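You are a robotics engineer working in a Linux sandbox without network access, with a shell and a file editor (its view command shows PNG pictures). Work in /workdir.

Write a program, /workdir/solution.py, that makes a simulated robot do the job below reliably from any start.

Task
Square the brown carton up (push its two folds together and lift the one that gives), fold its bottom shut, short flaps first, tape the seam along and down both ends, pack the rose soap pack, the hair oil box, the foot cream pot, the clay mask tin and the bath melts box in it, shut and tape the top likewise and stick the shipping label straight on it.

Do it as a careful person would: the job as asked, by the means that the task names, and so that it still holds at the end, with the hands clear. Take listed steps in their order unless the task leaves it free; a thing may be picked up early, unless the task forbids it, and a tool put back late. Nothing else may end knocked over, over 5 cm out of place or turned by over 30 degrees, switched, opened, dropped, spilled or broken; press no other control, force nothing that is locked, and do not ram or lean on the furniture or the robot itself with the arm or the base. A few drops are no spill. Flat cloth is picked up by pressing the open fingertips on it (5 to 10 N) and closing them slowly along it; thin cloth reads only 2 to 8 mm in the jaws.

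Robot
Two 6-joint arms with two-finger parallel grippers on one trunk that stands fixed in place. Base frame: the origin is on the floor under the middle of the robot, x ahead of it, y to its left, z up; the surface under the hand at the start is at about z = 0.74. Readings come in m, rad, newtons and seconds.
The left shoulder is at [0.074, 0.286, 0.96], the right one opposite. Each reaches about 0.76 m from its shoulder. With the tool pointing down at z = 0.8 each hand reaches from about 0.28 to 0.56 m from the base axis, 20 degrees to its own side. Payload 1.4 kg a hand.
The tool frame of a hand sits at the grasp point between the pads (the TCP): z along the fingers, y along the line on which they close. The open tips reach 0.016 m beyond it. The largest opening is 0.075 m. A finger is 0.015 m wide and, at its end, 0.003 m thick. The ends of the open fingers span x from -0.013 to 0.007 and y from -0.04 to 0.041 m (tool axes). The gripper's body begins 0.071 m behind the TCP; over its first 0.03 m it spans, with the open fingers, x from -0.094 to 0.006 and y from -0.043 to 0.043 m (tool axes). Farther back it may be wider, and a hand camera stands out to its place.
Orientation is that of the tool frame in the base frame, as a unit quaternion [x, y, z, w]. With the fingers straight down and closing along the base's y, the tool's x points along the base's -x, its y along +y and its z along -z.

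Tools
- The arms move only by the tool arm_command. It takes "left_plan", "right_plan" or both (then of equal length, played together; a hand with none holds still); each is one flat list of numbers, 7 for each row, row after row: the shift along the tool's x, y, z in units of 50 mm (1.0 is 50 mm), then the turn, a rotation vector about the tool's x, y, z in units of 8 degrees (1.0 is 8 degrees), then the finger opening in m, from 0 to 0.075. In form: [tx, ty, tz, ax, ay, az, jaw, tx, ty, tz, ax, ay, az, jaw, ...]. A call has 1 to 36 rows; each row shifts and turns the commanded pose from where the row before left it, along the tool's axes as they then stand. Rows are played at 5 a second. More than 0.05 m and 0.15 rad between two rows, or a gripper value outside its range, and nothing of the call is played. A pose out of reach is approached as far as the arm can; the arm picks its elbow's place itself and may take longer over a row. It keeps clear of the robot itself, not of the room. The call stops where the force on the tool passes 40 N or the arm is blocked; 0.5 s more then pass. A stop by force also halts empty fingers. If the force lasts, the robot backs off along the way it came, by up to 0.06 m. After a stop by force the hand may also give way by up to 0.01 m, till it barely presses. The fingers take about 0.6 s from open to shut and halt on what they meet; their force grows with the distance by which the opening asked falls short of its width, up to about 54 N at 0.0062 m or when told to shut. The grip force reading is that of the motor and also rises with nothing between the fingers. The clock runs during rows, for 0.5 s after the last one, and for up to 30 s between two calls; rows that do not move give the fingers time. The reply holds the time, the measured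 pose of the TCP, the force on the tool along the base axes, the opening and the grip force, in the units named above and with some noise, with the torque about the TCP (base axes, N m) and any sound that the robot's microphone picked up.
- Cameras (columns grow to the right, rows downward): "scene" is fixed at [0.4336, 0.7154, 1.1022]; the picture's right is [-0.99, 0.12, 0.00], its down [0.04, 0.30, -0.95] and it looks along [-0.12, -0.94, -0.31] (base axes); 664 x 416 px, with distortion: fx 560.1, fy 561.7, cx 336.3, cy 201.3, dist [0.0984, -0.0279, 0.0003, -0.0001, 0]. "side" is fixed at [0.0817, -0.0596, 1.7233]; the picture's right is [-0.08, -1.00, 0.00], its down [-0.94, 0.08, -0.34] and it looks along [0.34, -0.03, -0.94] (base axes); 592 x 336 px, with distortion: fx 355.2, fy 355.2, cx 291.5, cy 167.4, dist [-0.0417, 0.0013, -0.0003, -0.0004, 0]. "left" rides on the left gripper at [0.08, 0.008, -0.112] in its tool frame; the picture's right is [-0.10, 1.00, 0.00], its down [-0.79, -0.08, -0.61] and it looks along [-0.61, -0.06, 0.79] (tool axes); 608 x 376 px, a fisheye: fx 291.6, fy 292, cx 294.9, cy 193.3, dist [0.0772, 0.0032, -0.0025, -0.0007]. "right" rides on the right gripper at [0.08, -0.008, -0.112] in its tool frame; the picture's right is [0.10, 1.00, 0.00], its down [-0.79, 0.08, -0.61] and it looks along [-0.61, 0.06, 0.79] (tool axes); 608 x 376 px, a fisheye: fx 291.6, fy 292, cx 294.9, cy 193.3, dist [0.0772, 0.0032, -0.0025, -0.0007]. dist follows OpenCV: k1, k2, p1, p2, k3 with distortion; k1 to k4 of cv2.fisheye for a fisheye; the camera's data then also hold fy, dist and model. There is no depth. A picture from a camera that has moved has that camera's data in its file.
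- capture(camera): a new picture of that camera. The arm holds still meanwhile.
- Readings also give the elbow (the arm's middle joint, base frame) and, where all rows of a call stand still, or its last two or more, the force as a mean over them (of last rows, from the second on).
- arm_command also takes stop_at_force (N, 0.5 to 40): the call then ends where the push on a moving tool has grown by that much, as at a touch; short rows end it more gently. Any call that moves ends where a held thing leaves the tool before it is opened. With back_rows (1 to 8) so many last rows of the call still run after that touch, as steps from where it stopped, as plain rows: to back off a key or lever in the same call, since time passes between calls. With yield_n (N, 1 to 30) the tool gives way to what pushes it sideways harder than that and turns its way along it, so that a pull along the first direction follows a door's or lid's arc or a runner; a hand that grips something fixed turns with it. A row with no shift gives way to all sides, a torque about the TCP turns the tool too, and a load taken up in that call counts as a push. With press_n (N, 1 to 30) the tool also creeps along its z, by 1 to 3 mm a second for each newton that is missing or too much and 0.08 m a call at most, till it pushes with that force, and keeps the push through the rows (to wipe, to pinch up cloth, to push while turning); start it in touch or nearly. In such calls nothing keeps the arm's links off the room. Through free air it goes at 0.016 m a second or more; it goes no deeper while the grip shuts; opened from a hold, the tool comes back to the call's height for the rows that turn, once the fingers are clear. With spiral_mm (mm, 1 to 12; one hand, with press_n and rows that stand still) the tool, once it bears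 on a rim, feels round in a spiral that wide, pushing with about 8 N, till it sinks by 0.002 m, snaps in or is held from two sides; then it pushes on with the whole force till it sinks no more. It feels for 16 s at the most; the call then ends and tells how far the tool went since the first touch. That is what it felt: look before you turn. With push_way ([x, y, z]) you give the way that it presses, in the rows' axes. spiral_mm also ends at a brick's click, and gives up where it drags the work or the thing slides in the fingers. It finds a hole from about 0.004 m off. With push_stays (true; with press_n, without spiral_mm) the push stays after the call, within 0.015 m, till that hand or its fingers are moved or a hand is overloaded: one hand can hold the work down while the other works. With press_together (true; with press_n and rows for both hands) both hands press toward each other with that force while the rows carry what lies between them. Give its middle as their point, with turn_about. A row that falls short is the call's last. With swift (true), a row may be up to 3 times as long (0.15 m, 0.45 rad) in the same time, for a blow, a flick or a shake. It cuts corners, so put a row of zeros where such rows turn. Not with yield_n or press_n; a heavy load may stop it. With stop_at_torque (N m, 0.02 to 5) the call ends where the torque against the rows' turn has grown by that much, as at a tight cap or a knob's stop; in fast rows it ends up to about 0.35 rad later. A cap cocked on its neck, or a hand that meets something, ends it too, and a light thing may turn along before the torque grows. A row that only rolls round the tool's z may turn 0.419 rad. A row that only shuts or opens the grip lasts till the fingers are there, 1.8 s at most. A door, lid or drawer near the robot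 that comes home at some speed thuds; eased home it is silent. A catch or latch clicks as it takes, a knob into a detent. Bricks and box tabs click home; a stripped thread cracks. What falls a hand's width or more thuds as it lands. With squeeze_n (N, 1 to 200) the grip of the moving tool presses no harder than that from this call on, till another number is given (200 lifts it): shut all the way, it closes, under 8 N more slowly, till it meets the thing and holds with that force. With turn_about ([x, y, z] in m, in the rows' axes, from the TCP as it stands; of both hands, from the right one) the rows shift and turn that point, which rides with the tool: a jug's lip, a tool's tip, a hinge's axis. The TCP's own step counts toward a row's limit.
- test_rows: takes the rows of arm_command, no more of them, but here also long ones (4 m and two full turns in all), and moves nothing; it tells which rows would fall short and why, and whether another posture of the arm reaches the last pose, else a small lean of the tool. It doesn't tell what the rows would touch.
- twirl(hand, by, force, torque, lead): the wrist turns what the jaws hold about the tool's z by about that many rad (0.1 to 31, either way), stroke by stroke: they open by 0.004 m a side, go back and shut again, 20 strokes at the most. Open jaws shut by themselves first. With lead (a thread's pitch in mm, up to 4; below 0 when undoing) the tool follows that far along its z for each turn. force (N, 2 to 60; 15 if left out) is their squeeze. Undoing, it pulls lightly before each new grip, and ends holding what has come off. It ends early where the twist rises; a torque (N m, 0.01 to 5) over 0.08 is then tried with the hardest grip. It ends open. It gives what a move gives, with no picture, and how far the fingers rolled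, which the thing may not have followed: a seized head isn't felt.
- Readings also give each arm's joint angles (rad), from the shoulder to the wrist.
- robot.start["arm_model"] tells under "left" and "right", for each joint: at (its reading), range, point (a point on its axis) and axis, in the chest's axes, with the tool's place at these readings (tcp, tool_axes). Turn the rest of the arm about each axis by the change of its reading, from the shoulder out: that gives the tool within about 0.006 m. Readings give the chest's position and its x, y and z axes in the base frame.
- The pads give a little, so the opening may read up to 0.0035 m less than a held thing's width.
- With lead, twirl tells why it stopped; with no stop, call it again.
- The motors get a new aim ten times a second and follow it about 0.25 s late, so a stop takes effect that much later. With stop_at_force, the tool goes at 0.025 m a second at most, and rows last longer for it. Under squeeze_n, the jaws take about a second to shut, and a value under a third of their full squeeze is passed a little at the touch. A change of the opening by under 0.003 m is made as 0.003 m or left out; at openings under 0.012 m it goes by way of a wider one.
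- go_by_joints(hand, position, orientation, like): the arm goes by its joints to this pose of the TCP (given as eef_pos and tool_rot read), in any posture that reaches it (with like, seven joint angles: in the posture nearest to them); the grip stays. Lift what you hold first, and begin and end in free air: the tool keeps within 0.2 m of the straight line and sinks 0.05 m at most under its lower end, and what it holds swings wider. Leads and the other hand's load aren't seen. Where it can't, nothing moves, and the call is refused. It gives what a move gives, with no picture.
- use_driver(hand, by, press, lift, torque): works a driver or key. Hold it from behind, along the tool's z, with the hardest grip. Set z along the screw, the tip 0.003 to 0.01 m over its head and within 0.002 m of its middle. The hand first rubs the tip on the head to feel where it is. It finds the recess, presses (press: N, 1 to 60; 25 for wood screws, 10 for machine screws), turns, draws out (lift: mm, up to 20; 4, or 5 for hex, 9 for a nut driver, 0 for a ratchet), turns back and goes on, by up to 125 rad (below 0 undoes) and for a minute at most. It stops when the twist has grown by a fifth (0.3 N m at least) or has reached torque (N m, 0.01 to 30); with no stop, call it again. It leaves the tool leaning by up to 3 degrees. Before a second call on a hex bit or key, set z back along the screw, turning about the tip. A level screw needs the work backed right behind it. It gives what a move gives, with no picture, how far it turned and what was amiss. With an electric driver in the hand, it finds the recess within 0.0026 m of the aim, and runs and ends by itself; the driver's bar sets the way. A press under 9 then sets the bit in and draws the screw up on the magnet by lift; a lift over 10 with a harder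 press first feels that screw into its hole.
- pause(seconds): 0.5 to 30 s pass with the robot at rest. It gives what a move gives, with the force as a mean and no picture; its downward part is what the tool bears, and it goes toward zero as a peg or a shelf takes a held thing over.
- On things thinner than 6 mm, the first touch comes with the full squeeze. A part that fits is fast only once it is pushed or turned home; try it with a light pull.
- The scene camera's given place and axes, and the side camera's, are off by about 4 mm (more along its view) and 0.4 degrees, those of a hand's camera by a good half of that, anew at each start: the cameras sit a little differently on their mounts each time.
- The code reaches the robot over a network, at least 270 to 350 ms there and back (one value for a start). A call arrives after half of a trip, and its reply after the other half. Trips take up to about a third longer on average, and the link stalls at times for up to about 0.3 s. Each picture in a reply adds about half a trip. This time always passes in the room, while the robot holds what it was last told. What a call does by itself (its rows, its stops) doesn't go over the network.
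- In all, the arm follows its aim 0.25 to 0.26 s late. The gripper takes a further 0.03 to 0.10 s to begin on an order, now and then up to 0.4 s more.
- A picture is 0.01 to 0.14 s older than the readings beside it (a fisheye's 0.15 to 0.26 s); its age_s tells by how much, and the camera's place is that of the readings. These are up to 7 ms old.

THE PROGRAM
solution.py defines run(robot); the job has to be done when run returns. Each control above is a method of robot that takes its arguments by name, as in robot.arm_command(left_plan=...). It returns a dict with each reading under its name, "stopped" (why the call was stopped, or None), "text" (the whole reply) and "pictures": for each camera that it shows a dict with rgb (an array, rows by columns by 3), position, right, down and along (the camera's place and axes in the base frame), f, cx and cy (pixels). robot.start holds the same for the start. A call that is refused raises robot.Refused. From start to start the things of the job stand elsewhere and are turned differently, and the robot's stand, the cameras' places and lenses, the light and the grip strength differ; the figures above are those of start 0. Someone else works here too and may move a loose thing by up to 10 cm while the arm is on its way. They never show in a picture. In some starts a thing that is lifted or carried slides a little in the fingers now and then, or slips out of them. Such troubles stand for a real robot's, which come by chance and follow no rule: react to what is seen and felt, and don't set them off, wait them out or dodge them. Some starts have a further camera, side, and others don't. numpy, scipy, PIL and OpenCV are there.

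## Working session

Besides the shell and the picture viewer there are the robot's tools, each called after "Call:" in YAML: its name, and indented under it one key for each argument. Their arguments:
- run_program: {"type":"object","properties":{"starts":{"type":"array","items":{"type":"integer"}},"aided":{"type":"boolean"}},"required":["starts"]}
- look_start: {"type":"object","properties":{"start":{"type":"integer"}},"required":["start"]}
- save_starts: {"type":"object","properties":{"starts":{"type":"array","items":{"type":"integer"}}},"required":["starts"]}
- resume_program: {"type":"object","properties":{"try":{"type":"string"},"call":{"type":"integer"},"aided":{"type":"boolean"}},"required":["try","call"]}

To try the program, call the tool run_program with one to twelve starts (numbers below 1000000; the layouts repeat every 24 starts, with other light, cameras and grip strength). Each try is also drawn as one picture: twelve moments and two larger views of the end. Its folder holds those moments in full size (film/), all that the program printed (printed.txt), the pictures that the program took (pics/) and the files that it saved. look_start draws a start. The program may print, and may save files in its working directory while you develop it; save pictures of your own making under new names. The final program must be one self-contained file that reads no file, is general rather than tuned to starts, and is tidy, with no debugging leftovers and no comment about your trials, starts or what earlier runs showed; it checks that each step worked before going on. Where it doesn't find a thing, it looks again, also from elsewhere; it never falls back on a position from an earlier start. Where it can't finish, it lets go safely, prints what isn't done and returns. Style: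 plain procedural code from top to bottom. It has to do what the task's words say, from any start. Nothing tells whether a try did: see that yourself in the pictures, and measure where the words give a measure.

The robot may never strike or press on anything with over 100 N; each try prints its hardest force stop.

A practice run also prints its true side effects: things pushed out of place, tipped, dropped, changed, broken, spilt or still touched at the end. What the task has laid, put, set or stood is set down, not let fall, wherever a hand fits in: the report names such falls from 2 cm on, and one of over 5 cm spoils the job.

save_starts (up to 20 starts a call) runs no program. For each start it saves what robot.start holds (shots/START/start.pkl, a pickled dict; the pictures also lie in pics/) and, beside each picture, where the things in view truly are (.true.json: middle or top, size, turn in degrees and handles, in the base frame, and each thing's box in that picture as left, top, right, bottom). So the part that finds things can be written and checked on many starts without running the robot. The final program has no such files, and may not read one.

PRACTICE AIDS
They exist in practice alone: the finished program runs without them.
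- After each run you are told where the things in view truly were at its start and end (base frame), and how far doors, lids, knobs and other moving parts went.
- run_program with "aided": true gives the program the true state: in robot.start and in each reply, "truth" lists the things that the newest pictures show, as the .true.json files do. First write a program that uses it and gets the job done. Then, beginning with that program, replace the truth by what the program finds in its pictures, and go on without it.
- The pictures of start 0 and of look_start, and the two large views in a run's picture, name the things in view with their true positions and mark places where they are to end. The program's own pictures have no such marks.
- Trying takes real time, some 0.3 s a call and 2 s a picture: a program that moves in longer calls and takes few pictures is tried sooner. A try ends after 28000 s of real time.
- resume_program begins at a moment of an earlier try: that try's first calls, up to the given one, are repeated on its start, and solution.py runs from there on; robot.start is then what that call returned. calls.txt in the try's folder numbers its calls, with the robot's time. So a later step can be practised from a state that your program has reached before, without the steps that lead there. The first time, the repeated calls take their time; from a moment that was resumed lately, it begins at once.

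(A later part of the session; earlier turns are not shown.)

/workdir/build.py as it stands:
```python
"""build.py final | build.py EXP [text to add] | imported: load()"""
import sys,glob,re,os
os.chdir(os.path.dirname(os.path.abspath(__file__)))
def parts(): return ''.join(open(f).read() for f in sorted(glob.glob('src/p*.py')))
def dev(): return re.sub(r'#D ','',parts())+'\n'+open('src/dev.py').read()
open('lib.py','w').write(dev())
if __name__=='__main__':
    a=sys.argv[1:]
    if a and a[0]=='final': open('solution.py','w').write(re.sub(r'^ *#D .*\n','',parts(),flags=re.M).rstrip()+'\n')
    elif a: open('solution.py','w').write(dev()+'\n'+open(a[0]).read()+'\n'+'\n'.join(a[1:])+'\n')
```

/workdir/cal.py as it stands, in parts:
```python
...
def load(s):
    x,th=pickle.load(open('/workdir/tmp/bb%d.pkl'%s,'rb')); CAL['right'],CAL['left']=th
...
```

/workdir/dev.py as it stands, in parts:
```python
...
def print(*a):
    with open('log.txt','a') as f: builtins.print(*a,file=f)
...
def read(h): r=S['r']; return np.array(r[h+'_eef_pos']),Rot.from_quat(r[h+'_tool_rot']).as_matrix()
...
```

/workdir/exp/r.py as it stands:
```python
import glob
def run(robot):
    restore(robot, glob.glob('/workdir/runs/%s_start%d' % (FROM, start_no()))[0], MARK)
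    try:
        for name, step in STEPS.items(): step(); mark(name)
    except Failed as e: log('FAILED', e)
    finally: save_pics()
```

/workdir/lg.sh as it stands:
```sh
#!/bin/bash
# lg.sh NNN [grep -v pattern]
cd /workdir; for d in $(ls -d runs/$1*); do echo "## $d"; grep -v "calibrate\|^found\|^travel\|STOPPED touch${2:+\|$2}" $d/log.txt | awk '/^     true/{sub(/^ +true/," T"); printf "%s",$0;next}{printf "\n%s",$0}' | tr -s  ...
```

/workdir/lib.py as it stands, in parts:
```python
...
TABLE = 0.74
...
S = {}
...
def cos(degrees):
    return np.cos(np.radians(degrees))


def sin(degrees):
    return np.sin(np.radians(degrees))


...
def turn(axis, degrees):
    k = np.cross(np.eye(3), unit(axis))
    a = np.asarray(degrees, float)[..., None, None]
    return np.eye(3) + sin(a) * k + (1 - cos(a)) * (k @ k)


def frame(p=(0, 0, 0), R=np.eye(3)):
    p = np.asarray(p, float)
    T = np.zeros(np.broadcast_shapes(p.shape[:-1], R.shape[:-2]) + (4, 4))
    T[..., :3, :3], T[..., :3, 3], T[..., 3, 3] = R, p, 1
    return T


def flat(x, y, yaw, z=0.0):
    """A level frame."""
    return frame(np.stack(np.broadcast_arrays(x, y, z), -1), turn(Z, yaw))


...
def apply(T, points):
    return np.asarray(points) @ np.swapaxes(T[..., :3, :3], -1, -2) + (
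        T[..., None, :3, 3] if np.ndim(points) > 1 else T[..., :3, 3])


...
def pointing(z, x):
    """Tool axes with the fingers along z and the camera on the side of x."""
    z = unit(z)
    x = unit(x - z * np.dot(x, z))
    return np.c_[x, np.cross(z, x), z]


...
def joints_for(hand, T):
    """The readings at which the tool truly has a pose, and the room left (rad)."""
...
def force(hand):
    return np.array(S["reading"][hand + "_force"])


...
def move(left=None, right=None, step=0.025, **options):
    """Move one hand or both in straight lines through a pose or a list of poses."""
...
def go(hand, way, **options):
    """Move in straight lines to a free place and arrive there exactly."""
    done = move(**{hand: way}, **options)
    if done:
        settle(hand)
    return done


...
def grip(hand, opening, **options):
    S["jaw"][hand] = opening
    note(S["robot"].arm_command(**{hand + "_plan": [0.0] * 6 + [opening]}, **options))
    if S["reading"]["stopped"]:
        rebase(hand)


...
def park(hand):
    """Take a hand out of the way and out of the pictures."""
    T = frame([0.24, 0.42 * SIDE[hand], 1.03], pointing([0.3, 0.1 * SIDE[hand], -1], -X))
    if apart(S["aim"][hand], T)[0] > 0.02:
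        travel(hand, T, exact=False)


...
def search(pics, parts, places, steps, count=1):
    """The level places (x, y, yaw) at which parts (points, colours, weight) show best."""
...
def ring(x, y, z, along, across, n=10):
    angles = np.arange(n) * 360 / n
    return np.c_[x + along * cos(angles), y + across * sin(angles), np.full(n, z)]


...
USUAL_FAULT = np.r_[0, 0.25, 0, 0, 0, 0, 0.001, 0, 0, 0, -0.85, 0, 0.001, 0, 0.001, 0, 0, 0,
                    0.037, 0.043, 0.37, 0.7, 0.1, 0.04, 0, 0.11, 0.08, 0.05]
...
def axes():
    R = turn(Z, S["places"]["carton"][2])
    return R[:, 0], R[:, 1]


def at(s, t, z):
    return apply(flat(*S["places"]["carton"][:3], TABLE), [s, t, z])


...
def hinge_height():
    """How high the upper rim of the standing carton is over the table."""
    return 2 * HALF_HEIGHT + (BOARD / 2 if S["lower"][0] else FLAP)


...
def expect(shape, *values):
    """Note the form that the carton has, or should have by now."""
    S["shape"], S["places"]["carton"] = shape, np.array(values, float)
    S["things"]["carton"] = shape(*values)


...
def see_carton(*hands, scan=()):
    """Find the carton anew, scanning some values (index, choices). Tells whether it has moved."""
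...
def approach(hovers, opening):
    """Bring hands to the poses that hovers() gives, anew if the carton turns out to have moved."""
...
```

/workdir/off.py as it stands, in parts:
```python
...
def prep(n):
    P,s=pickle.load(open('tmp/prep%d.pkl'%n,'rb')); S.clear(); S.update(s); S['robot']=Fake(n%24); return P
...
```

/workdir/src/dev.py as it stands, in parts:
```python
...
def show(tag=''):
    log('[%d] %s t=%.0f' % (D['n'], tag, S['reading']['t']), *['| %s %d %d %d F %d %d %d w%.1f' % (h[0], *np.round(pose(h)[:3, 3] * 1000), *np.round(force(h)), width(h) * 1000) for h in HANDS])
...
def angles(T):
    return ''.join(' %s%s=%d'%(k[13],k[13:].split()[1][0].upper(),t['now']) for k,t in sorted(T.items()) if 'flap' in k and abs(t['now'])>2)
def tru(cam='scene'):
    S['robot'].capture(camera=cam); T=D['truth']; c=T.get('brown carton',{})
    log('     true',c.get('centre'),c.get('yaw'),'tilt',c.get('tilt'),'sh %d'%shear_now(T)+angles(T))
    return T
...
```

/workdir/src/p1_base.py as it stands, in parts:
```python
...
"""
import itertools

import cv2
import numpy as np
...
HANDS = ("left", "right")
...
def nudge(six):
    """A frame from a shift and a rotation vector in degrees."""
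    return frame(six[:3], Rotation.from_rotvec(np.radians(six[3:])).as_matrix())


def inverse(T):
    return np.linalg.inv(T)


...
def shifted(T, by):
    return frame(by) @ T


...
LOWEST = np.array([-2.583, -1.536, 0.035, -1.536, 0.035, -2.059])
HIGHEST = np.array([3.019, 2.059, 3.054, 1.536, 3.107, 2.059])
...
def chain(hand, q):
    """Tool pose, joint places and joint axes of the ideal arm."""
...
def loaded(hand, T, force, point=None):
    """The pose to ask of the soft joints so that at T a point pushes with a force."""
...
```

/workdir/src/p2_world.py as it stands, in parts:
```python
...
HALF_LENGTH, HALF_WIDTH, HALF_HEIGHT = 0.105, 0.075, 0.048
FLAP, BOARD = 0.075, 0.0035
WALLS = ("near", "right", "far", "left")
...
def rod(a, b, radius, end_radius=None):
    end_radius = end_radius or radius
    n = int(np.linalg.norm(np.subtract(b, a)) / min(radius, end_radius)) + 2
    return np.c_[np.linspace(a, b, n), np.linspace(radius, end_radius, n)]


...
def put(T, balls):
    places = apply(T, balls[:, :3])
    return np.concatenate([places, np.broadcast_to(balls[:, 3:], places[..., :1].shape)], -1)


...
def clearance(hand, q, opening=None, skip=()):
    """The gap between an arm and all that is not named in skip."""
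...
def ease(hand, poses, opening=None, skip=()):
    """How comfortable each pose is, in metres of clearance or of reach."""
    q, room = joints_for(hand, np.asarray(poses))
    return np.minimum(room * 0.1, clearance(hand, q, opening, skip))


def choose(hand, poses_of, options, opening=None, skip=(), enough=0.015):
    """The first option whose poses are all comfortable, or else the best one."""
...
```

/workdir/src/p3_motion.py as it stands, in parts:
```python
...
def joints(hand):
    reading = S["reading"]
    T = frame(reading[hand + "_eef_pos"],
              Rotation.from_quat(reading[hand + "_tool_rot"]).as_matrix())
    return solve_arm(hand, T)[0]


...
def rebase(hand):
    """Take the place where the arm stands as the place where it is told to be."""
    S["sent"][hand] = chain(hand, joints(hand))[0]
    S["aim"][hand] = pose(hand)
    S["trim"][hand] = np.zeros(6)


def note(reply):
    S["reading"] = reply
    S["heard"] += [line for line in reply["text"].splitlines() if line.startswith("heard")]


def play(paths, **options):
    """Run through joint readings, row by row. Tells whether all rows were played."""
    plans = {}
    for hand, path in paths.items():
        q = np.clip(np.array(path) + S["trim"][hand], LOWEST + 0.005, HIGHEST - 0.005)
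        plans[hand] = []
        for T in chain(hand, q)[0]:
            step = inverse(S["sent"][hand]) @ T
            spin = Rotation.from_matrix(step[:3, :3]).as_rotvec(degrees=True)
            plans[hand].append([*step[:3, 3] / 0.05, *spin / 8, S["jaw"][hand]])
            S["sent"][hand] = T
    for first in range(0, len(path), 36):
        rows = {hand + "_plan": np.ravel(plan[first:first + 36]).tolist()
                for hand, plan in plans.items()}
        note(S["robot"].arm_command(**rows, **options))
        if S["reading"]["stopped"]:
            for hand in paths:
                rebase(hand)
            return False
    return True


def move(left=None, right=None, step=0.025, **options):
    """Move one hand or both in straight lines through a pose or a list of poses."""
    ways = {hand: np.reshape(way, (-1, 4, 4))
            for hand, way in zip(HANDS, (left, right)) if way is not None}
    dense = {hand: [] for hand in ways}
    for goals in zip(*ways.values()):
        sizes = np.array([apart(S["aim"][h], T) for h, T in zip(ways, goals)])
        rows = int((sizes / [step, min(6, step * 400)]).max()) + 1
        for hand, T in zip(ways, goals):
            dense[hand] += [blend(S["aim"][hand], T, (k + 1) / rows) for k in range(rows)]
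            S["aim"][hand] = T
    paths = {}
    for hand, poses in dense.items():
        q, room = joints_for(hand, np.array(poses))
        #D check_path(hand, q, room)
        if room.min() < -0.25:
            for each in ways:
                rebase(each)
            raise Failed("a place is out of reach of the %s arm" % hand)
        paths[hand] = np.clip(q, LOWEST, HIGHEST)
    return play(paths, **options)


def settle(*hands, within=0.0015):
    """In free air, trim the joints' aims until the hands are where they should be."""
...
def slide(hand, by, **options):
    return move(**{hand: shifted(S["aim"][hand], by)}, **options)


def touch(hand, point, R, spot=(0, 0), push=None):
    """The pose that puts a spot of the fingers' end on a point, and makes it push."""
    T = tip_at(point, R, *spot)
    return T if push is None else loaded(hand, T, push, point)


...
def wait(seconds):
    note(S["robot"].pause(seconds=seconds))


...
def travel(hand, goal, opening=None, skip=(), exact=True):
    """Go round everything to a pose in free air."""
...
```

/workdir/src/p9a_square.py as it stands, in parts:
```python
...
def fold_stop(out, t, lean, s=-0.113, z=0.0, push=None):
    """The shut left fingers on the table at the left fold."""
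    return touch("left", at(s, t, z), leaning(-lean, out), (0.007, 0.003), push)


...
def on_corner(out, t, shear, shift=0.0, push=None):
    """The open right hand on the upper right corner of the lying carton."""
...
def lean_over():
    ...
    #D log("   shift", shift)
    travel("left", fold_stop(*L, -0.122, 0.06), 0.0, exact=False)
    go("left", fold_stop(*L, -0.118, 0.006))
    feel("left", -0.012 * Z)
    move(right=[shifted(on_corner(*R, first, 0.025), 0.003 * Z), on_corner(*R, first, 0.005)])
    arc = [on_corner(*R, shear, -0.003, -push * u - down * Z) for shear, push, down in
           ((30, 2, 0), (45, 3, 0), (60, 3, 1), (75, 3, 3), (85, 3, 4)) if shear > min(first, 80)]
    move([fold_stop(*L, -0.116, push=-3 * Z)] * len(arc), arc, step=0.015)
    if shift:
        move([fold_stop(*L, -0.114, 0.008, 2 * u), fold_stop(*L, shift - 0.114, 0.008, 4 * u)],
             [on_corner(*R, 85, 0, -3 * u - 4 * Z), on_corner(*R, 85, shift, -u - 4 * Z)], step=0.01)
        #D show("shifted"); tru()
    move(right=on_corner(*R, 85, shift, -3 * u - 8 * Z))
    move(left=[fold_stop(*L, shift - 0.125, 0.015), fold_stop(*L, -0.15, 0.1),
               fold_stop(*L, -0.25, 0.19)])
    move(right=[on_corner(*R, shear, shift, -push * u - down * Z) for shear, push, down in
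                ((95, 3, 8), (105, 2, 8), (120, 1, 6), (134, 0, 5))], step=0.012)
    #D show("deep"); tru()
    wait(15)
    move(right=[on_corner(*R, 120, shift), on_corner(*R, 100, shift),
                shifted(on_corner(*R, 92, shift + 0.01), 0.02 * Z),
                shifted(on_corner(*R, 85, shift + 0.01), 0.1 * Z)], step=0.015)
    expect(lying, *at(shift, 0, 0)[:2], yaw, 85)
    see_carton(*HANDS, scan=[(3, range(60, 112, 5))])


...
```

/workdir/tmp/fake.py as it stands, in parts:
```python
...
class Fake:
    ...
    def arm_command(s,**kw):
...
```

```bash
cd /workdir; python3 - <<'E'
s=open('src/p9a_square.py').read()
a=s.index("    if shift:\n"); b=s.index('    #D show("deep")')
s=s[:a]+'''    if shift:
        move([fold_stop(*L, -0.114, 0.003, 2 * u), fold_stop(*L, shift - 0.116, 0.003, 4 * u)],
             [on_corner(*R, 85, 0, -3 * u - 4 * Z), on_corner(*R, 85, shift, -u - 4 * Z)], step=0.01)
    for down in (14, 22, 30):
        move(right=on_corner(*R, 95, shift, -3 * u - down * Z), step=0.008)
        #D show("95"); tru()
        if force("right")[2] > 10:
            break
    move([fold_stop(*L, shift - 0.124, 0.006), fold_stop(*L, shift - 0.135, 0.03)],
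         [on_corner(*R, shear, shift, -3 * u - down * Z) for shear in (97, 100)], step=0.012)
    move(left=[fold_stop(*L, -0.16, 0.11), fold_stop(*L, -0.25, 0.19)])
    move(right=[on_corner(*R, shear, shift, -push * u - down * Z) for shear, push, down in
                ((108, 2, down - 2), (120, 1, down - 6), (134, 0, 5))], step=0.012)
'''+s[b:]
open('src/p9a_square.py','w').write(s)
E
cat > src/p9b_stand.py <<'E'
# ------------------------------------------------------- standing the carton up

def flap_grip(hinge, yaw, rise, slant=35, s=-0.04, reach=0.053, back=0.0):
    """The left hand, from the left, on a long flap that rises by some degrees from pointing at the robot."""
    u, v, _ = turn(Z, yaw).T
    along = sin(rise) * Z - cos(rise) * v
    z = cos(slant) * u - sin(slant) * along
    return frame(hinge + s * u + reach * along - back * z, pointing(z, -along))


def work_place():
    """Where and how turned the carton is to stand."""
    return 0.385, -0.17, -58


def stand_up(x, y, yaw):
    """Take the lying carton by its upper flap, let it hang from that and set it down."""
    how = {}

    def grip_at(slant, drop=0.0, back=0.0):
        shear = S["places"]["carton"][3]
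        hinge = at(0.15 * cos(shear), -HALF_HEIGHT, 0.005 + 0.15 * sin(shear) - drop)
        return flap_grip(hinge, S["places"]["carton"][2], 25, slant, back=back)

    def hovers():
        how["slant"] = choose("left", lambda slant: [grip_at(slant, 0.022, 0.1), grip_at(slant)],
                              [(35,), (42,), (28,)], 0.05, ("carton", "arm"))[0][0]
        return {"left": grip_at(how["slant"], 0.022, 0.1)}

    park("right")
    approach(hovers, 0.05)
    slant = how["slant"]
    go("left", grip_at(slant, 0.022))
    S["jaw"]["left"] = 0.012
    move(left=grip_at(slant), step=0.006)
    grip("left", 0.0)
    #D show("pinch"); tru()
    first, shear = S["places"]["carton"][2:]
    start = at(0.15 * cos(shear), -HALF_HEIGHT, 0.005 + 0.15 * sin(shear))
    high = at(0.15 * cos(shear), 0, 0.245)
    end = apply(flat(x, y, yaw, TABLE), [0.075 * cos(shear), HALF_WIDTH + BOARD / 2, 0.171])
    move(left=[flap_grip(start + (high - start) * k + 0.02 * sin(180 * k) * Z, first, 25 + 85 * k, slant)
               for k in np.linspace(0.125, 1, 8)], step=0.02)
    #D show("hanging"); tru()
    move(left=flap_grip(end + 0.06 * Z, yaw, 110, slant), step=0.02)
    move(left=[flap_grip(end + 0.03 * Z, yaw, 103, slant), flap_grip(end + 0.01 * Z, yaw, 95, slant),
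               flap_grip(end, yaw, 90, slant)], step=0.012)
    #D show("down"); tru()
    expect(standing, x, y, yaw, shear, 0, 0, 0, 0)
    see_carton("left")


E
python3 build.py exp/r.py "FROM='046';MARK='survey';STEPS=dict(square=square_up,stand=lambda:stand_up(*work_place()))"
```

```text
(no output)
```

Call:
resume_program:
  try: "046_start6"
  call: 48
  aided: true

```text
start 6: the program ran to its end; ended at 245 s after 53 calls; force stops 0; side effects: order carton back bottom is still touched; picture: runs/059_start6/film.png
truly, at the start (base frame, m): brown carton middle [0.525, -0.155, 0.742], turned -90.0 degrees; rose soap pack middle [0.443, 0.167, 0.754], turned 77.0 degrees; brown carton inside top [0.483, -0.155, 0.818], turned -90.0 degrees; hair oil box middle [0.535, 0.183, 0.757], turned 78.0 degrees; foot cream pot middle [0.4, -0.02, 0.759], turned -7.0 degrees; clay mask tin middle [0.543, 0.063, 0.754], turned 20.0 degrees; bath melts box middle [0.421, 0.079, 0.758], turned 4.0 degrees; shipping label middle [0.64, 0.115, 0.815], turned -90.0 degrees; purple face cloth middle [0.452, 0.385, 0.768], its own corners [[0.475, 0.497, 0.743], [0.511, 0.38, 0.745], [0.418, 0.271, 0.743], [0.516, 0.402, 0.786]], 21% lying open; brown carton left bottom flap middle [0.443, -0.125, 0.748], turned to 0.0 degrees (shut 90.0, open 0.0); brown carton front bottom flap middle [0.439, -0.155, 0.742], turned to 0.0 degrees (shut 90.0, open 0.0); brown carton back bottom flap middle [0.439, -0.305, 0.751], turned to 0.0 degrees (shut 90.0, open 0.0); brown carton left wall middle [0.525, -0.125, 0.748], turned to 2.0 degrees (shut 90.0, open 0.0); brown carton right bottom flap middle [0.443, -0.335, 0.744], turned to -0.0 degrees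 (shut 90.0, open 0.0); brown carton back wall middle [0.525, -0.305, 0.751], turned to 178.0 degrees (shut 90.0, open 0.0); brown carton left top flap middle [0.607, -0.125, 0.748], turned to 0.0 degrees (shut 90.0, open 0.0)
truly, at the end (base frame, m): brown carton middle [0.508, -0.184, 0.747], turned -88.0 degrees; rose soap pack middle [0.443, 0.167, 0.754], turned 77.0 degrees; brown carton inside top [0.473, -0.186, 0.828], turned -88.0 degrees; hair oil box middle [0.535, 0.183, 0.757], turned 78.0 degrees; foot cream pot middle [0.399, -0.015, 0.759], turned -7.0 degrees; clay mask tin middle [0.543, 0.063, 0.754], turned 20.0 degrees; bath melts box middle [0.421, 0.079, 0.758], turned 4.0 degrees; shipping label middle [0.64, 0.115, 0.815], turned -90.0 degrees; brown carton back bottom flap middle [0.439, -0.186, 0.918], turned to -14.2 degrees (shut 90.0, open 0.0); brown carton back wall middle [0.522, -0.183, 0.9], turned to 89.9 degrees (shut 90.0, open 0.0); brown carton left bottom flap middle [0.429, -0.08, 0.832], turned to 0.0 degrees (shut 90.0, open 0.0); brown carton left wall middle [0.511, -0.077, 0.824], turned to 90.1 degrees (shut 90.0, open 0.0); brown carton right bottom flap middle [0.437, -0.294, 0.832], turned to -0.0 degrees (shut 90.0, open 0.0); brown carton front bottom flap middle [0.422, -0.187, 0.756], turned to 1.1 degrees (shut 90.0, open 0.0); brown carton back top flap middle [0.608, -0.18, 0.892], turned to 0.0 degrees (shut 90.0, open 0.0); brown carton right wall middle [0.519, -0.291, 0.824], turned to 90.1 degrees (shut 90.0, open 0.0)
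truly, parts that move: brown carton left bottom flap turns from 90 (shut) to 0 (open) degrees: 0 at the start, 0 to 0 on the way, 0 at the end; brown carton front bottom flap turns from 90 (shut) to 0 (open) degrees: 0 at the start, 0 to 1.2 on the way, 1.1 at the end; brown carton back bottom flap turns from 90 (shut) to 0 (open) degrees: 0 at the start, -14.2 to 0 on the way, -14.2 at the end; brown carton left wall turns from 90 (shut) to 0 (open) degrees: 2 at the start, 2 to 108.1 on the way, 90.1 at the end; brown carton right bottom flap turns from 90 (shut) to 0 (open) degrees: -0 at the start, -0 to -0 on the way, -0 at the end; brown carton back wall turns from 90 (shut) to 0 (open) degrees: 178 at the start, 45.8 to 178 on the way, 89.9 at the end; brown carton left top flap turns from 90 (shut) to 0 (open) degrees: 0 at the start, 0 to 0 on the way, -0 at the end; brown carton right wall turns from 90 (shut) to 0 (open) degrees: 2 at the start, 2 to 134.2 on the way, 90.1 at the end
```

```bash
cd /workdir; ./lg.sh 059 choose
```

```text
## runs/059_start6

 seen [ 0.525 -0.154 -89.575] 0.61 err 0 1 yaw 0.4 sh 2
 13 N gap 4.1
 16 N gap 19.5
 seen [ 0.524 -0.149 -90.108 19.033] 0.81 err 1 1 yaw -0.1 sh 18
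 seen [ 0.524 -0.152 -89.212 18.127] 0.81 err 1 -2 yaw 0.8 sh 18
 shift 0.04
[81] 95 t=193 | l 505 -72 759 F -6 7 1 w0.0 | r 518 -246 902 F 3 -2 8 w75.0 T [0.524, -0.188, 0.744] -88.0 tilt 1 sh 100
[83] 95 t=194 | l 505 -70 758 F -5 7 -1 w0.0 | r 517 -244 898 F 2 -3 16 w75.0 T [0.524, -0.188, 0.742] -88.0 tilt 0 sh 100
[87] deep t=202 | l 503 104 942 F 0 0 -2 w0.0 | r 508 -171 866 F 0 -1 2 w74.7 T [0.519, -0.184, 0.742] -88.0 tilt 0 sh 133
 seen [ 0.526 -0.187 -87.982 91.031] 0.73 err 2 0 yaw 0.0 sh 91
== square at call 92 t=222
 seen [ 0.524 -0.189 -88.023 90.729] 0.88 err 0 -2 yaw -0.0 sh 91
 [99] STOPPED stopped in row 4 (left hand): the held thing left the tool; the commanded pose is now the measured o
[100] pinch t=245 | l 427 -151 921 F 0 0 0 w4.0 | r 241 -421 1033 F 0 0 0 w74.6 T [0.508, -0.184, 0.747] -88.0 tilt 5 sh 90 bB=-14
 UNREACHABLE left [ 34. 65. 13. 71. 40. -33.] -1.04
FAILED a place is out of reach of the left arm
```

```bash
cd /workdir; cat tmp/design.py | head -60; cat body.py | head -22; grep -n "def tool" -A4 kin.py; python3 - <<'E'
import glob,pickle,numpy as np
for d in sorted(glob.glob('/workdir/runs/04[56]*')):
    try: s,_=pickle.load(open(d+'/mark_survey.pkl','rb')); print(d[-10:],s['places']['gun'].round(3),s['places']['carton'].round(3),s['edge'],s['places']['card'].round(2))
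    except Exception as e: pass
E
```

```text
import sys; sys.path.insert(0,'/workdir')
from lib import *
import types
st=pickle.load(open('shots/3/start.pkl','rb')); begin(types.SimpleNamespace(start=st)); rng=np.random.default_rng(0)
SD=np.r_[[0.7]*3,[3]*3,[0.012]*3,0.7,0.7,0.01,[0.002]*3,[0.25]*3,0.1,0.2,0.5,1,1,[0.3]*5]
def jac(h,q,cam):
    f=lambda x:true_chain(h,q,x)[0]@(S['mount'][h]@nudge(x[12:18]) if cam else frame([0,0,0.016]))
    T=f(np.zeros(28)); J=[]
    for e in np.diag(SD)*0.01:
        U=f(e); J.append(np.c_[(U-T)[:,:3,3]/0.0015,Rotation.from_matrix(U[:,:3,:3]@T[:,:3,:3].transpose(0,2,1)).as_rotvec(degrees=True)/0.25]*100)
    return np.transpose(J,(1,2,0))
for h in HANDS:
    q=rng.uniform(LOWEST+0.12,HIGHEST-0.12,(1500000,6)); q[:,0]=rng.uniform(-0.6,1.3,len(q)); q[:,1]=rng.uniform(-0.5,1.8,len(q)); q=q[q[:,2]>0.45]
    T=chain(h,q)[0]; p=T[:,:3,3]
    w=q[(p[:,0]>0.27)&(p[:,0]<0.58)&(np.abs(p[:,1]-(0.0 if h=='left' else -0.28))<0.2)&(p[:,2]>0.75)&(p[:,2]<0.98)&(T[:,2,2]<-0.25)&(T[:,0,2]>-0.3)][:400]
    ok=(p[:,0]>0.2)&(p[:,0]<0.55)&(p[:,2]>0.87)&(p[:,2]<1.1)&(T[:,2,2]<-0.05)&(np.abs(p[:,1]+0.1)<0.4); q,T=q[ok],T[ok]
    C=T@S['mount'][h]; pts=grid(np.linspace(0.27,0.57,5),np.linspace(-0.38,0.0,6),[0.74]); pic=dict(st['pictures'][h])
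    vis=[]
    for c in C:
        uv=project(pic,pts,c); vis.append(((uv[:,0]>5)&(uv[:,0]<600)&(uv[:,1]>5)&(uv[:,1]<300)&~(uv[:,1]>160+1.5*np.abs(uv[:,0]-297))).mean())
    ok=(np.array(vis)>0.68)&(np.linalg.norm(C[:,:3,3]-[0.42,-0.19,0.74],axis=1)<0.55); print(len(q),ok.sum()); q=q[ok]
    B=arm_balls(h,q,0.0); ok=((B[...,2]-B[...,3]).min(1)>0.86)&(block_gap(B,ROBOT_FRAME)>0.03)&((B[...,0]+B[...,3]-0.5*(B[...,2]-0.74)).max(1)<0.51)&((B[...,0]-B[...,3])[:,:-21].min(1)>0.12)&((B[...,1]*SIDE[h]).min(1)>-0.25)&(np.abs(solve_arm(h,chain(h,q)[0])[0]-q).max(1)<1e-4); q=q[ok][:3000]
    print((B[...,2]-B[...,3]).min(1).max(),block_gap(B,ROBOT_FRAME).max(),len(q)); J=jac(h,q,True); I=np.einsum('nki,nkj->nij',J,J); W=jac(h,w,False)[:,:3]*1.5; M=np.einsum('nki,nkj->ij',W,W)/len(w)
    for n in(6,8,10):
        pick=list(range(n))
        for it in range(3):
            for k in range(n):
                A=np.eye(28)+sum(I[i] for j,i in enumerate(pick) if j!=k); sc=np.einsum('nij,ji->n',np.linalg.inv(A+I),M); pick[k]=sc.argmin()
        print(h,len(q),len(w),n,'rms mm',sc.min()**0.5)
    cur=joints_for(h,frame([0.24,0.42*SIDE[h],1.03],pointing([0.3,0.1*SIDE[h],-1],-X)))[0]; L=[q[i] for i in pick]; O=[]
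    while L: k=int(np.argmin([np.abs(l-cur).sum() for l in L])); cur=L.pop(k); O.append(cur)
    print(np.round(np.degrees(O)).astype(int).tolist())
import numpy as np
from kin import *
from scipy.spatial.distance import cdist
def rod(a,b,r,r2=None):
    a,b=np.array(a,float),np.array(b,float); n=int(np.ceil(np.linalg.norm(b-a)/min(r,r2 or r)))+1
    return np.c_[np.linspace(a,b,n),np.linspace(r,r2 or r,n)]
def hand_balls(w):
    B=[]
    for s in(1,-1):
        y=lambda t:s*(w/2+t)
        B+=[rod((0,y(0),0.011),(0,y(0.012),-0.055),0.007,0.014),rod((-0.002,y(0),0.011),(-0.042,y(0.008),-0.04),0.007,0.014),rod((-0.042,y(0.01),-0.045),(-0.08,y(0.014),-0.06),0.014),rod((-0.02,y(0.012),-0.055),(-0.04,y(0.012),-0.055),0.015)]
    for y in(-0.025,0,0.025): B.append(rod((-0.074,y,-0.083),(-0.014,y,-0.083),0.023))
    B+=[rod((-0.044,0,-0.11),(-0.044,0,-0.18),0.038),rod((0.0,0,-0.125),(0.07,0,-0.122),0.011),[[0.085,0,-0.119,0.022]]]
    return np.vstack(B)
def put(B,T): return np.c_[B[:,:3]@T[1].T+T[0],B[:,3]]
def arm_balls(h,T):
    _,_,P,_=fk(h,ik(h,T[0],T[1])[0],True)
    return np.vstack([rod(P[1],P[2],0.05),rod(P[2],P[3],0.045),rod(P[3],P[4],0.045)])
GUN_BALLS=np.vstack([rod((-0.175,0.033,0),(-0.283,0.033,0),0.018),rod((0,0,-0.02),(0,0,0.015),0.013),rod((-0.02,0.015,-0.01),(-0.06,0.03,-0.01),0.022),rod((-0.02,0.015,0.01),(-0.06,0.03,0.01),0.02)]+[[[-0.105+0.034*np.cos(t),0.06+0.034*np.sin(t),u,0.021] for t in np.arange(10)*0.628 for u in(-0.012,0.008)]])
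def gap(a,b): return (cdist(a[:,:3],b[:,:3])-a[:,3:]-b[:,3]).min()
def whole(h,T,w,held=None):
    B=[put(hand_balls(w),T),arm_balls(h,T)]
4:def tool(z,x):
5-    z=np.array(z,float); z/=np.linalg.norm(z); x=np.array(x,float); x=x-z*(x@z); x/=np.linalg.norm(x)
6-    return np.c_[x,np.cross(z,x),z]
7-def turn(axis,deg):
8-    a=np.array(axis,float); return Rot.from_rotvec(a/np.linalg.norm(a)*np.radians(deg)).as_matrix()
046_start0 [ 0.553 -0.528 18.787] [  0.356  -0.185 -65.655] 0.2000000000000001 [ 0.66 -0.22  9.35]
46_start17 [ 0.488 -0.661  9.392] [  0.311  -0.266 -98.391] 0.14400000000000004 [ 0.57 -0.37 -3.16]
046_start3 [ 0.557 -0.451 16.31 ] [  0.375  -0.105 -89.883] 0.2000000000000001 [ 0.67 -0.05 -8.27]
046_start6 [ 0.707 -0.549 10.957] [  0.525  -0.156 -89.805] 0.3440000000000002 [ 0.78 -0.22  0.29]
```

```bash
cd /workdir; python3 - <<'E'
s=open('src/p3_motion.py').read()
a=s.index("def play(paths"); b=s.index("def move(")
s=s[:a]+'''def play(paths, **options):
    """Run through joint readings, row by row. Tells whether all rows were played."""
    done, total = 0, len(next(iter(paths.values())))
    while done < total:
        rows = {}
        for hand, path in paths.items():
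            q = np.array(path[done:done + 35]) + S["trim"][hand]
            poses = list(chain(hand, np.clip(q, LOWEST + 0.005, HIGHEST - 0.005))[0])
            rows[hand + "_plan"] = []
            for T in poses:
                step = inverse(S["sent"][hand]) @ T
                shift = step[:3, 3] / 0.05
                spin = Rotation.from_matrix(step[:3, :3]).as_rotvec(degrees=True) / 8
                shift, spin = (v / max(1, np.linalg.norm(v) / 0.995) for v in (shift, spin))
                rows[hand + "_plan"] += [*shift.tolist(), *spin.tolist(), S["jaw"][hand]]
                S["sent"][hand] = S["sent"][hand] @ nudge(np.r_[shift * 0.05, spin * 8])
        note(S["robot"].arm_command(**rows, **options))
        why = S["reading"]["stopped"]
        if not why:
            done += len(poses)
        elif "left the tool" in why and all(S["held"][hand] is None for hand in paths):
            done += max(1, min(len(poses) - 1, int(re.search(r"row (\\d+)", why + " row 1")[1]) - 1))
            for hand in paths:
                S["sent"][hand] = chain(hand, joints(hand))[0]
        else:
            for hand in paths:
                rebase(hand)
            return False
    return True


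'''+s[b:]
open('src/p3_motion.py','w').write(s)
s=open('src/p1_base.py').read()
s=s.replace("import itertools\n","import itertools\nimport re\n")
open('src/p1_base.py','w').write(s)
E
grep -h "STOPPED" runs/0[2-4]*/log.txt | grep -v "as much as" | cut -c1-170 | sed 's/row [0-9]*/row N/; s/at [0-9]* N/at F N/;s/\[[0-9]*\]//' | sort | uniq -c | sort -rn | head; grep -h "left the tool" runs/059_start6/calls.txt | head -2 | cut -c1-400
cat > src/p9c_shut.py <<'E'
# ------------------------------------------------------------ shutting the flaps

NEAR, RIGHT, FAR, LEFT = range(4)


def hinge(k):
    """The middle of an upper flap's hinge, and the way in which it shuts."""
    u, v = axes()
    inward = (v, -u, -v, u)[k]
    out = (HALF_WIDTH, HALF_LENGTH)[k % 2] + BOARD / 2
    return at(0, 0, hinge_height() - 0.004 * (k % 2)) - out * inward, inward


def on_flap(hand, k, angle, reach, R, spot=(0, 0), push=0, aside=0 * X):
    """The fingers' end on the outer face of an upper flap that is folded by an angle."""
    middle, inward = hinge(k)
    normal = cos(angle) * inward - sin(angle) * Z
    point = middle + aside + reach * (sin(angle) * inward + cos(angle) * Z) - 0.003 * normal
    return touch(hand, point, R, spot, push * normal)


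def from_left(lean):
    u = axes()[0]
    return pointing(sin(lean) * u - cos(lean) * Z, -u)


def from_near(lean):
    v = axes()[1]
    return pointing(sin(lean) * v - cos(lean) * Z, -v)


def right_flap_grip(rise=0.0, shift=0.0):
    return frame(hinge(RIGHT)[0] + (0.055 + rise) * Z + shift * axes()[0], from_near(24))


def left_folder(angle, reach, push=0):
    lean, x = np.interp(angle, [30, 90], [45, 31]), np.interp(angle, [22, 67], [-0.008, 0.007])
    return on_flap("left", LEFT, angle, reach, from_left(lean), (x, 0), push)


def right_folder(angle, reach, push=0):
    return on_flap("right", RIGHT, angle, reach, from_near(10), (0, 0), push, 0.005 * axes()[1])


def wall_stop(gap, rise=0.0, push=0):
    """The left fingertips against the left wall."""
    point = at(-HALF_LENGTH - BOARD - gap, 0, hinge_height() - 0.016 + rise)
    return touch("left", point, from_left(48), (-0.008, 0), push * axes()[0])


def long_flap_grip(k, angle, back=0.0):
    rise = 90 + (angle if k == NEAR else -angle)
    return flap_grip(hinge(k)[0], S["places"]["carton"][2], rise, 15, -0.095, 0.047, back)


def across_short_flaps(rise=0.0, t=-0.008, s=-0.055, out=20):
    """The right fingers lying over both short flaps."""
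    u = axes()[0]
    R = turn(u, out) @ pointing(-sin(35) * u - cos(35) * Z, -u)
    t -= 0.5 * rise * np.tan(np.radians(out))
    return touch("right", at(s, t, hinge_height() - 0.002 + rise), R, (-0.008, 0))


def presser(k, angle, push=0, reach=0.047):
    return on_flap("right", k, angle, reach, from_near(12), (0, 0), push, 0.02 * axes()[0])


def astride_seam(rise, push=0, s=-0.08):
    """The open left fingertips on both long flaps."""
    return touch("left", at(s, 0, hinge_height() + 0.002 + rise), from_left(55), (0.007, 0), -push * Z)


def flap_angles():
    return S["places"]["carton"][4:]


def see_flaps(hands, **ranges):
    """Look at the carton after some flaps were folded to within ranges of angles."""
    values = S["places"]["carton"].copy()
    scan = [(4 + WALLS.index(name), range(low, high + 1, 8)) for name, (low, high) in ranges.items()]
    for k, choices in scan:
        values[k] = np.median(choices)
    expect(standing, *values)
    see_carton(*hands, scan=scan)


def fold_short_flaps():
    u = axes()[0]
    S["jaw"]["left"] = 0.0
    travel("left", left_folder(-25, 0.11), 0.0, exact=False)
    move(left=left_folder(-18, 0.062))
    move(left=[left_folder(angle, 0.06) for angle in range(0, 91, 15)], step=0.015)
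    #D show("left 90"); tru()
    move(left=[left_folder(90, 0.05), left_folder(105, 0.05, 3)], step=0.015)
    #D show("left 105"); tru()
    move(left=[left_folder(45, 0.07), left_folder(0, 0.085), wall_stop(0.03, 0.07)])
    grip("right", 0.03)
    move(right=right_flap_grip(0.07))
    see_flaps(HANDS, left=(35, 75))
    S["jaw"].update(left=0.05, right=0.0)
    move([wall_stop(0.02, 0.03), wall_stop(0.008)], [right_folder(-25, 0.11), right_folder(-22, 0.065)])
    settle(*HANDS)
    arc = ((-5, 0), (0, 1), (15, 4), (30, 5), (45, 5), (60, 5), (75, 5), (90, 4))
    move([wall_stop(0, 0, push * cos(angle)) for angle, push in arc],
         [right_folder(angle, 0.06, push) for angle, push in arc], step=0.015)
    #D show("right 90"); tru()
    S["jaw"]["left"] = 0.0
    move(left=[wall_stop(0.02), wall_stop(0.02, 0.06), left_folder(40, 0.075)])
    move([left_folder(angle, 0.05, 4) for angle in (90, 105, 122)],
         [right_folder(angle, 0.05, 4) for angle in (90, 105, 125)], step=0.015)
    #D show("deep"); tru()
    wait(10)
    move([left_folder(90, 0.05), left_folder(45, 0.07), left_folder(5, 0.12)],
         [right_folder(90, 0.05), right_folder(45, 0.08), right_folder(25, 0.13)])
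    see_flaps(HANDS, left=(45, 85), right=(45, 85))


def fold_long_flaps():
    travel("left", long_flap_grip(FAR, 0, 0.07), 0.04, exact=False)
    go("left", long_flap_grip(FAR, flap_angles()[FAR]))
    grip("left", 0.0)
    #D show("far pinch"); tru()
    move(left=long_flap_grip(FAR, -8))
    travel("right", across_short_flaps(0.09, s=-0.025), 0.0, exact=False)
    go("right", across_short_flaps(0.05))
    move(right=across_short_flaps(), step=0.015)
    settle("right")
    #D show("chord"); tru()
    move(left=long_flap_grip(FAR, 45))
    #D show("45"); tru()
    move(right=[across_short_flaps(0.03, -0.012), across_short_flaps(0.095, -0.012, -0.035, 35)])
    move(left=long_flap_grip(FAR, 62))
    #D show("62"); tru()
    move(right=[shifted(presser(FAR, 50), 0.05 * Z), presser(FAR, 50), presser(FAR, 60)])
    grip("left", 0.012)
    move(left=long_flap_grip(FAR, 60, 0.06))
    move(right=[presser(FAR, 75, 5), presser(FAR, 90, 10)], step=0.012)
    #D show("far down"); tru()
    see_flaps(("left",), far=(90, 90), left=(90, 90), right=(90, 90))
    S["jaw"]["left"] = 0.04
    move(left=long_flap_grip(NEAR, 0, 0.07))
    go("left", long_flap_grip(NEAR, flap_angles()[NEAR]))
    grip("left", 0.0)
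    #D show("near pinch"); tru()
    move(left=[long_flap_grip(NEAR, angle) for angle in (15, 30, 45, 62)])
    #D show("62"); tru()
    move(right=[shifted(presser(k, 50), 0.03 * Z) for k in (FAR, NEAR)] + [presser(NEAR, 50)])
    grip("left", 0.012)
    move(left=long_flap_grip(NEAR, 58, 0.06))
    move(right=[presser(NEAR, 75, 5), presser(NEAR, 90, 10)], step=0.012)
    #D show("near down"); tru()
    wait(5)
    move(right=[presser(NEAR, 60), presser(NEAR, 30, reach=0.11)])
    see_flaps(HANDS, near=(35, 67), far=(35, 67))


def hold_seam():
    travel("left", astride_seam(0.065, s=-0.1), 0.05, exact=False)
    go("left", astride_seam(0.055))
    move(left=astride_seam(0, 18), step=0.012)
    #D show("astride"); tru()
    see_flaps(HANDS, near=(90, 90), far=(90, 90))


def grip_right_flap():
    approach(lambda: {"right": right_flap_grip(0.07)}, 0.05)
    go("right", right_flap_grip())
    grip("right", 0.0)
    #D show("right pinch"); tru()


def square_by_flaps():
    """With the far flap in the left hand, bring the right wall to a right angle."""
    x, y, yaw, shear, *upper = S["places"]["carton"]
    skew = HALF_WIDTH * cos(shear)
    expect(standing, *at(skew, 0, 0)[:2], yaw, 90, *upper)
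    move(right=right_flap_grip(0, 0.7 * skew), step=0.008)
    go("right", right_flap_grip())
    #D show("squared"); tru()
    grip("left", 0.03)
    slide("left", -0.08 * S["aim"]["left"][:3, 2])


E
cat > src/p9d_tape.py <<'E'
# ----------------------------------------------------------------------- taping
# The gun's frame lies in its roller: x points away from the handle and y to the roll's side.

GUN_GRIP = frame([-0.193, 0.0315, -0.008], pointing([sin(20), 0, -cos(20)], X))
ROLLER = 0.012


def gun_balls():
    return np.vstack([rod((-0.175, 0.0315, 0), (-0.28, 0.0315, 0), 0.018),
                      rod((0, 0, -0.018), (0, 0, 0.018), 0.012),
                      *[np.vstack([rod((-0.02, 0.015, z), (-0.06, 0.03, z), 0.02),
                                   np.c_[ring(-0.103, 0.06, z, 0.035, 0.035), np.full(10, 0.02)]])
                        for z in (-0.01, 0.01)]])


def roller_at(s, z, slope, push=(0, 0)):
    """The right hand with the roller in the seam's plane and the handle rising to the left."""
    u, v = axes()
    R = np.c_[cos(slope) * u - sin(slope) * Z, cos(slope) * Z + sin(slope) * u, -v]
    point = at(s, 0, hinge_height() + 0.002 + z)
    return loaded("right", frame(point, R) @ S["gun grip"], push[0] * u + push[1] * Z, point)


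def lid_holder(rise=0.0, push=0, s=0.0):
    """The shut left fingers on the far long flap, beside the seam."""
    u, v = axes()
    R = pointing(0.8 * u - 0.7 * v - Z, -u)
    return touch("left", at(s, 0.058, hinge_height() + 0.002 + rise), R, (0.005, 0), -push * Z)


E
python3 build.py
cat > tmp/wp.py <<'E'
from off import *
prep(3); S['things']={}; S['gun grip']=GUN_GRIP; S['fault']=dict.fromkeys(HANDS,USUAL_FAULT)
E_=0.1085+0.012
def groups():
    yield 'rpinch','right',[right_flap_grip(0.07),right_flap_grip()],0
    yield 'lfold','left',[left_folder(-25,0.11),left_folder(0,.06),left_folder(122,.05),wall_stop(0.02),wall_stop(0.03,0.07)],0
    yield 'rfold','right',[right_folder(-25,0.11),right_folder(-22,.065),right_folder(125,.05),right_folder(25,.13)],0
    yield 'far','left',[long_flap_grip(FAR,0,0.07),long_flap_grip(FAR,-8),long_flap_grip(FAR,62),long_flap_grip(FAR,60,.06)],0
    yield 'near','left',[long_flap_grip(NEAR,0,0.07),long_flap_grip(NEAR,0),long_flap_grip(NEAR,62),long_flap_grip(NEAR,58,.06)],0
    yield 'chord','right',[across_short_flaps(0.09,s=-0.025),across_short_flaps(),across_short_flaps(0.095,-0.012,-0.035,35)],0
    yield 'press','right',[shifted(presser(FAR,50),0.05*Z),presser(FAR,90),presser(NEAR,30,reach=0.11)],0
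    yield 'astr','left',[astride_seam(0.065,s=-0.1),astride_seam(0)],0
    yield 'lid','left',[lid_holder(0.03),lid_holder()],0
    yield 'tapeR','right',[roller_at(0.14,-0.05,97),roller_at(E_,0,97),roller_at(0.1,0.012,85),roller_at(0.02,0.012,80)],1
    yield 'tapeL','right',[roller_at(-0.1085,0.012,50),roller_at(-E_,0,38),roller_at(-E_,-0.05,36),roller_at(-E_-0.04,-0.05,55)],1
def scores(x,y,yaw,low):
    S['lower']=(90,)*4 if low else (0,)*4; expect(standing,x,y,yaw,90,0,0,0,0); out={}
    for n,h,P,g in groups():
        S['held']['right']=put(inverse(GUN_GRIP),gun_balls()) if g else None
        out[n]=ease(h,P,0.03,('carton','arm')).min()
    return out
if __name__=='__main__':
  for low in(0,1):
    for yaw in(-45,-55,-65,-75):
        print('low',low,'yaw',yaw)
        for x in(0.34,0.38,0.42,0.46,0.5):
            r=[]
            for y in(-0.05,-0.1,-0.15,-0.2,-0.25):
                o=scores(x,y,yaw,low); k=min(o,key=o.get); r.append('%4d %-6s'%(o[k]*1000,k))
            print('  ',x,*r)
E
PYTHONPATH=. python3 tmp/wp.py
```

```text
      5    STOPPED stopped in row N (right hand): the force on the tool passed its limit at F N (the reading
      3     STOPPED stopped in row N (right hand): the force on the tool passed its limit at F N (the readings are from
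      3     STOPPED stopped in row N (left hand): the force on the tool passed its limit at F N (the readings are from 
      1    STOPPED stopped in row N (left hand): the held thing left the tool; the commanded pose is now the 
      1     STOPPED stopped in row N (right hand): the arm was blocked (hand on something outside); the commanded pose i
      1     STOPPED stopped in row N (left hand): the force on the tool passed its limit at F N (the readings are fromTraceback (most recent call last):
  File "/workdir/tmp/wp.py", line 1, in <module>
    from off import *
  File "/workdir/off.py", line 2, in <module>
    import lib; from lib import *; from fake import Fake; import model; from tools_m import montage
    ^^^^^^^^^^
  File "/workdir/lib.py", line 9, in <module>
    import cv2
ModuleNotFoundError: No module named 'cv2'
```

```bash
cd /workdir; echo $PYTHONPATH; sed -i '1s/^/import sys; sys.path.insert(0,"\/workdir")\n/' tmp/wp.py; python3 tmp/wp.py
```

```text
low 0 yaw -45
   0.34   -8 near      0 rfold     2 rfold    -1 chord   -12 chord 
   0.38  -26 rfold   -27 rfold   -21 rfold   -20 rfold   -32 rfold 
   0.42  -47 rfold   -36 rfold   -31 rfold   -29 rfold   -36 lid   
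   0.46  -79 rfold   -70 rfold   -64 rfold   -63 rfold   -65 lid   
   0.5 -113 rfold  -104 rfold   -98 rfold   -97 rfold  -100 rfold 
low 0 yaw -55
   0.34   -8 far       4 near      4 near      4 near    -13 lid   
   0.38  -14 rfold    -5 rfold    -3 rfold   -12 lid     -41 lid   
   0.42  -27 rfold   -30 rfold   -26 rfold   -43 lid     -70 lid   
   0.46  -58 rfold   -50 rfold   -53 lid     -75 lid    -101 lid   
   0.5  -92 rfold   -84 rfold   -87 lid    -108 lid    -133 lid   
low 0 yaw -65
   0.34   -9 far       3 far       7 lid     -19 lid     -49 lid   
   0.38   -8 rfold    -3 lid     -24 lid     -49 lid     -77 lid   
   0.42  -28 rfold   -38 lid     -57 lid     -81 lid    -108 lid   
   0.46  -58 lid     -73 lid     -91 lid    -114 lid    -139 lid   
   0.5  -95 lid    -109 lid    -126 lid    -147 lid    -171 lid   
low 0 yaw -75
   0.34  -20 tapeL    -8 lid     -31 lid     -57 lid     -87 lid   
   0.38  -23 lid     -41 lid     -63 lid     -88 lid    -116 lid   
   0.42  -59 lid     -76 lid     -96 lid    -120 lid    -147 lid   
   0.46  -95 lid    -111 lid    -130 lid    -153 lid    -178 lid   
   0.5 -131 lid    -147 lid    -165 lid    -186 lid    -211 lid   
low 1 yaw -45
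   0.34  -82 near    -58 near    -58 near    -58 near    -58 near  
   0.38  -50 near    -50 near    -50 near    -50 near    -50 near  
   0.42  -32 far     -18 near    -18 near    -18 near    -18 near  
   0.46  -45 rfold   -35 rfold   -29 rfold   -28 rfold   -46 lid   
   0.5  -80 rfold   -71 rfold   -65 rfold   -64 rfold   -78 lid   
low 1 yaw -55
   0.34  -80 far     -53 near    -53 near    -53 near    -53 near  
   0.38  -60 far     -31 far     -26 near    -26 near    -26 near  
   0.42  -41 far     -21 far      -5 far     -22 lid     -50 lid   
   0.46  -25 far     -14 rfold   -32 lid     -55 lid     -82 lid   
   0.5  -58 rfold   -50 rfold   -67 lid     -89 lid    -114 lid   
low 1 yaw -65
   0.34  -87 far     -50 far     -28 near    -28 near    -28 near  
   0.38  -54 far     -34 far     -16 far     -28 lid     -57 lid   
   0.42  -31 far     -20 far     -36 lid     -61 lid     -88 lid   
   0.46  -36 lid     -52 lid     -71 lid     -94 lid    -120 lid   
   0.5  -74 lid     -89 lid    -107 lid    -129 lid    -153 lid   
low 1 yaw -75
   0.34  -56 far     -40 far     -23 far     -36 lid     -66 lid   
   0.38  -29 far     -22 far     -41 lid     -68 lid     -97 lid   
   0.42  -37 lid     -55 lid     -76 lid    -100 lid    -128 lid   
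   0.46  -74 lid     -91 lid    -111 lid    -134 lid    -160 lid   
   0.5 -112 lid    -128 lid    -147 lid    -169 lid    -194 lid   
```

```bash
cd /workdir; cat > tmp/wq.py <<'E'
from wp import *
def why(h,P):
    q,room=joints_for(h,np.array(P)); c=clearance(h,q,0.03,('carton','arm')); o=[]
    for a,r,g in zip(q,room,c):
        m=np.minimum(a-LOWEST,HIGHEST-a); k=m.argmin()
        o.append('%4d%-3s'%(min(r*100,g*1000),'clr' if g<r*0.1 else 'far' if r<m[k]-0.06 else 'j%d%s'%(k,'-' if a[k]-LOWEST[k]<HIGHEST[k]-a[k] else '+')))
    return ' '.join(o)
if __name__=='__main__':
  for x,y,yaw,low in[(0.38,-0.17,-58,0),(0.38,-0.17,-58,1),(0.42,-0.15,-58,1)]:
    print(x,y,yaw,low); S['lower']=(90,)*4 if low else (0,)*4; expect(standing,x,y,yaw,90,0,0,0,0)
    for n,h,P,g in groups():
        S['held']['right']=put(inverse(GUN_GRIP),gun_balls()) if g else None; print('  %-7s'%n,why(h,P))
E
cd /workdir; python3 tmp/wq.py
```

```text
0.38 -0.17 -58 0
  rpinch    32clr   32clr
  lfold     32clr   32clr   32clr   32clr   32clr
  rfold      0j3+   22j3+   32clr    3j3+
  far       32clr   32clr   32clr   32clr
  near      23clr   27clr   26clr   19clr
  chord     21j3+   32clr   32clr
  press     18j3+   32clr   21j3+
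  astr      32clr   32clr
  lid       -7far    2far
  tapeR     32clr   32clr   32clr   32clr
  tapeL     32clr   32clr   32clr   32clr
0.38 -0.17 -58 1
  rpinch    32clr   32clr
  lfold     32clr   32clr   32clr   32clr   32clr
  rfold     32clr   32clr   32clr   32clr
  far       32clr   32clr   -3clr   -8clr
  near     -15clr   19clr    7j3-   -2clr
  chord     32clr   32clr   32clr
  press     32clr   32clr   32clr
  astr      32clr   32clr
  lid       14far   21far
  tapeR     32clr   32clr   32clr   32clr
  tapeL     32clr   32clr    3clr   31clr
0.42 -0.15 -58 1
  rpinch    32clr   32clr
  lfold     32clr   32clr   32clr   32clr   32clr
  rfold     21j3+   32clr   32clr   26j3+
  far       32clr   32clr    6j3-   -6j3-
  near      24clr   32clr   13j3-    7j3-
  chord     32clr   32clr   32clr
  press     32clr   32clr   32clr
  astr      32clr   32clr
  lid       -9far   -2far
  tapeR     32clr   32clr   32clr   32clr
  tapeL     32clr   32clr   23clr   32clr
```

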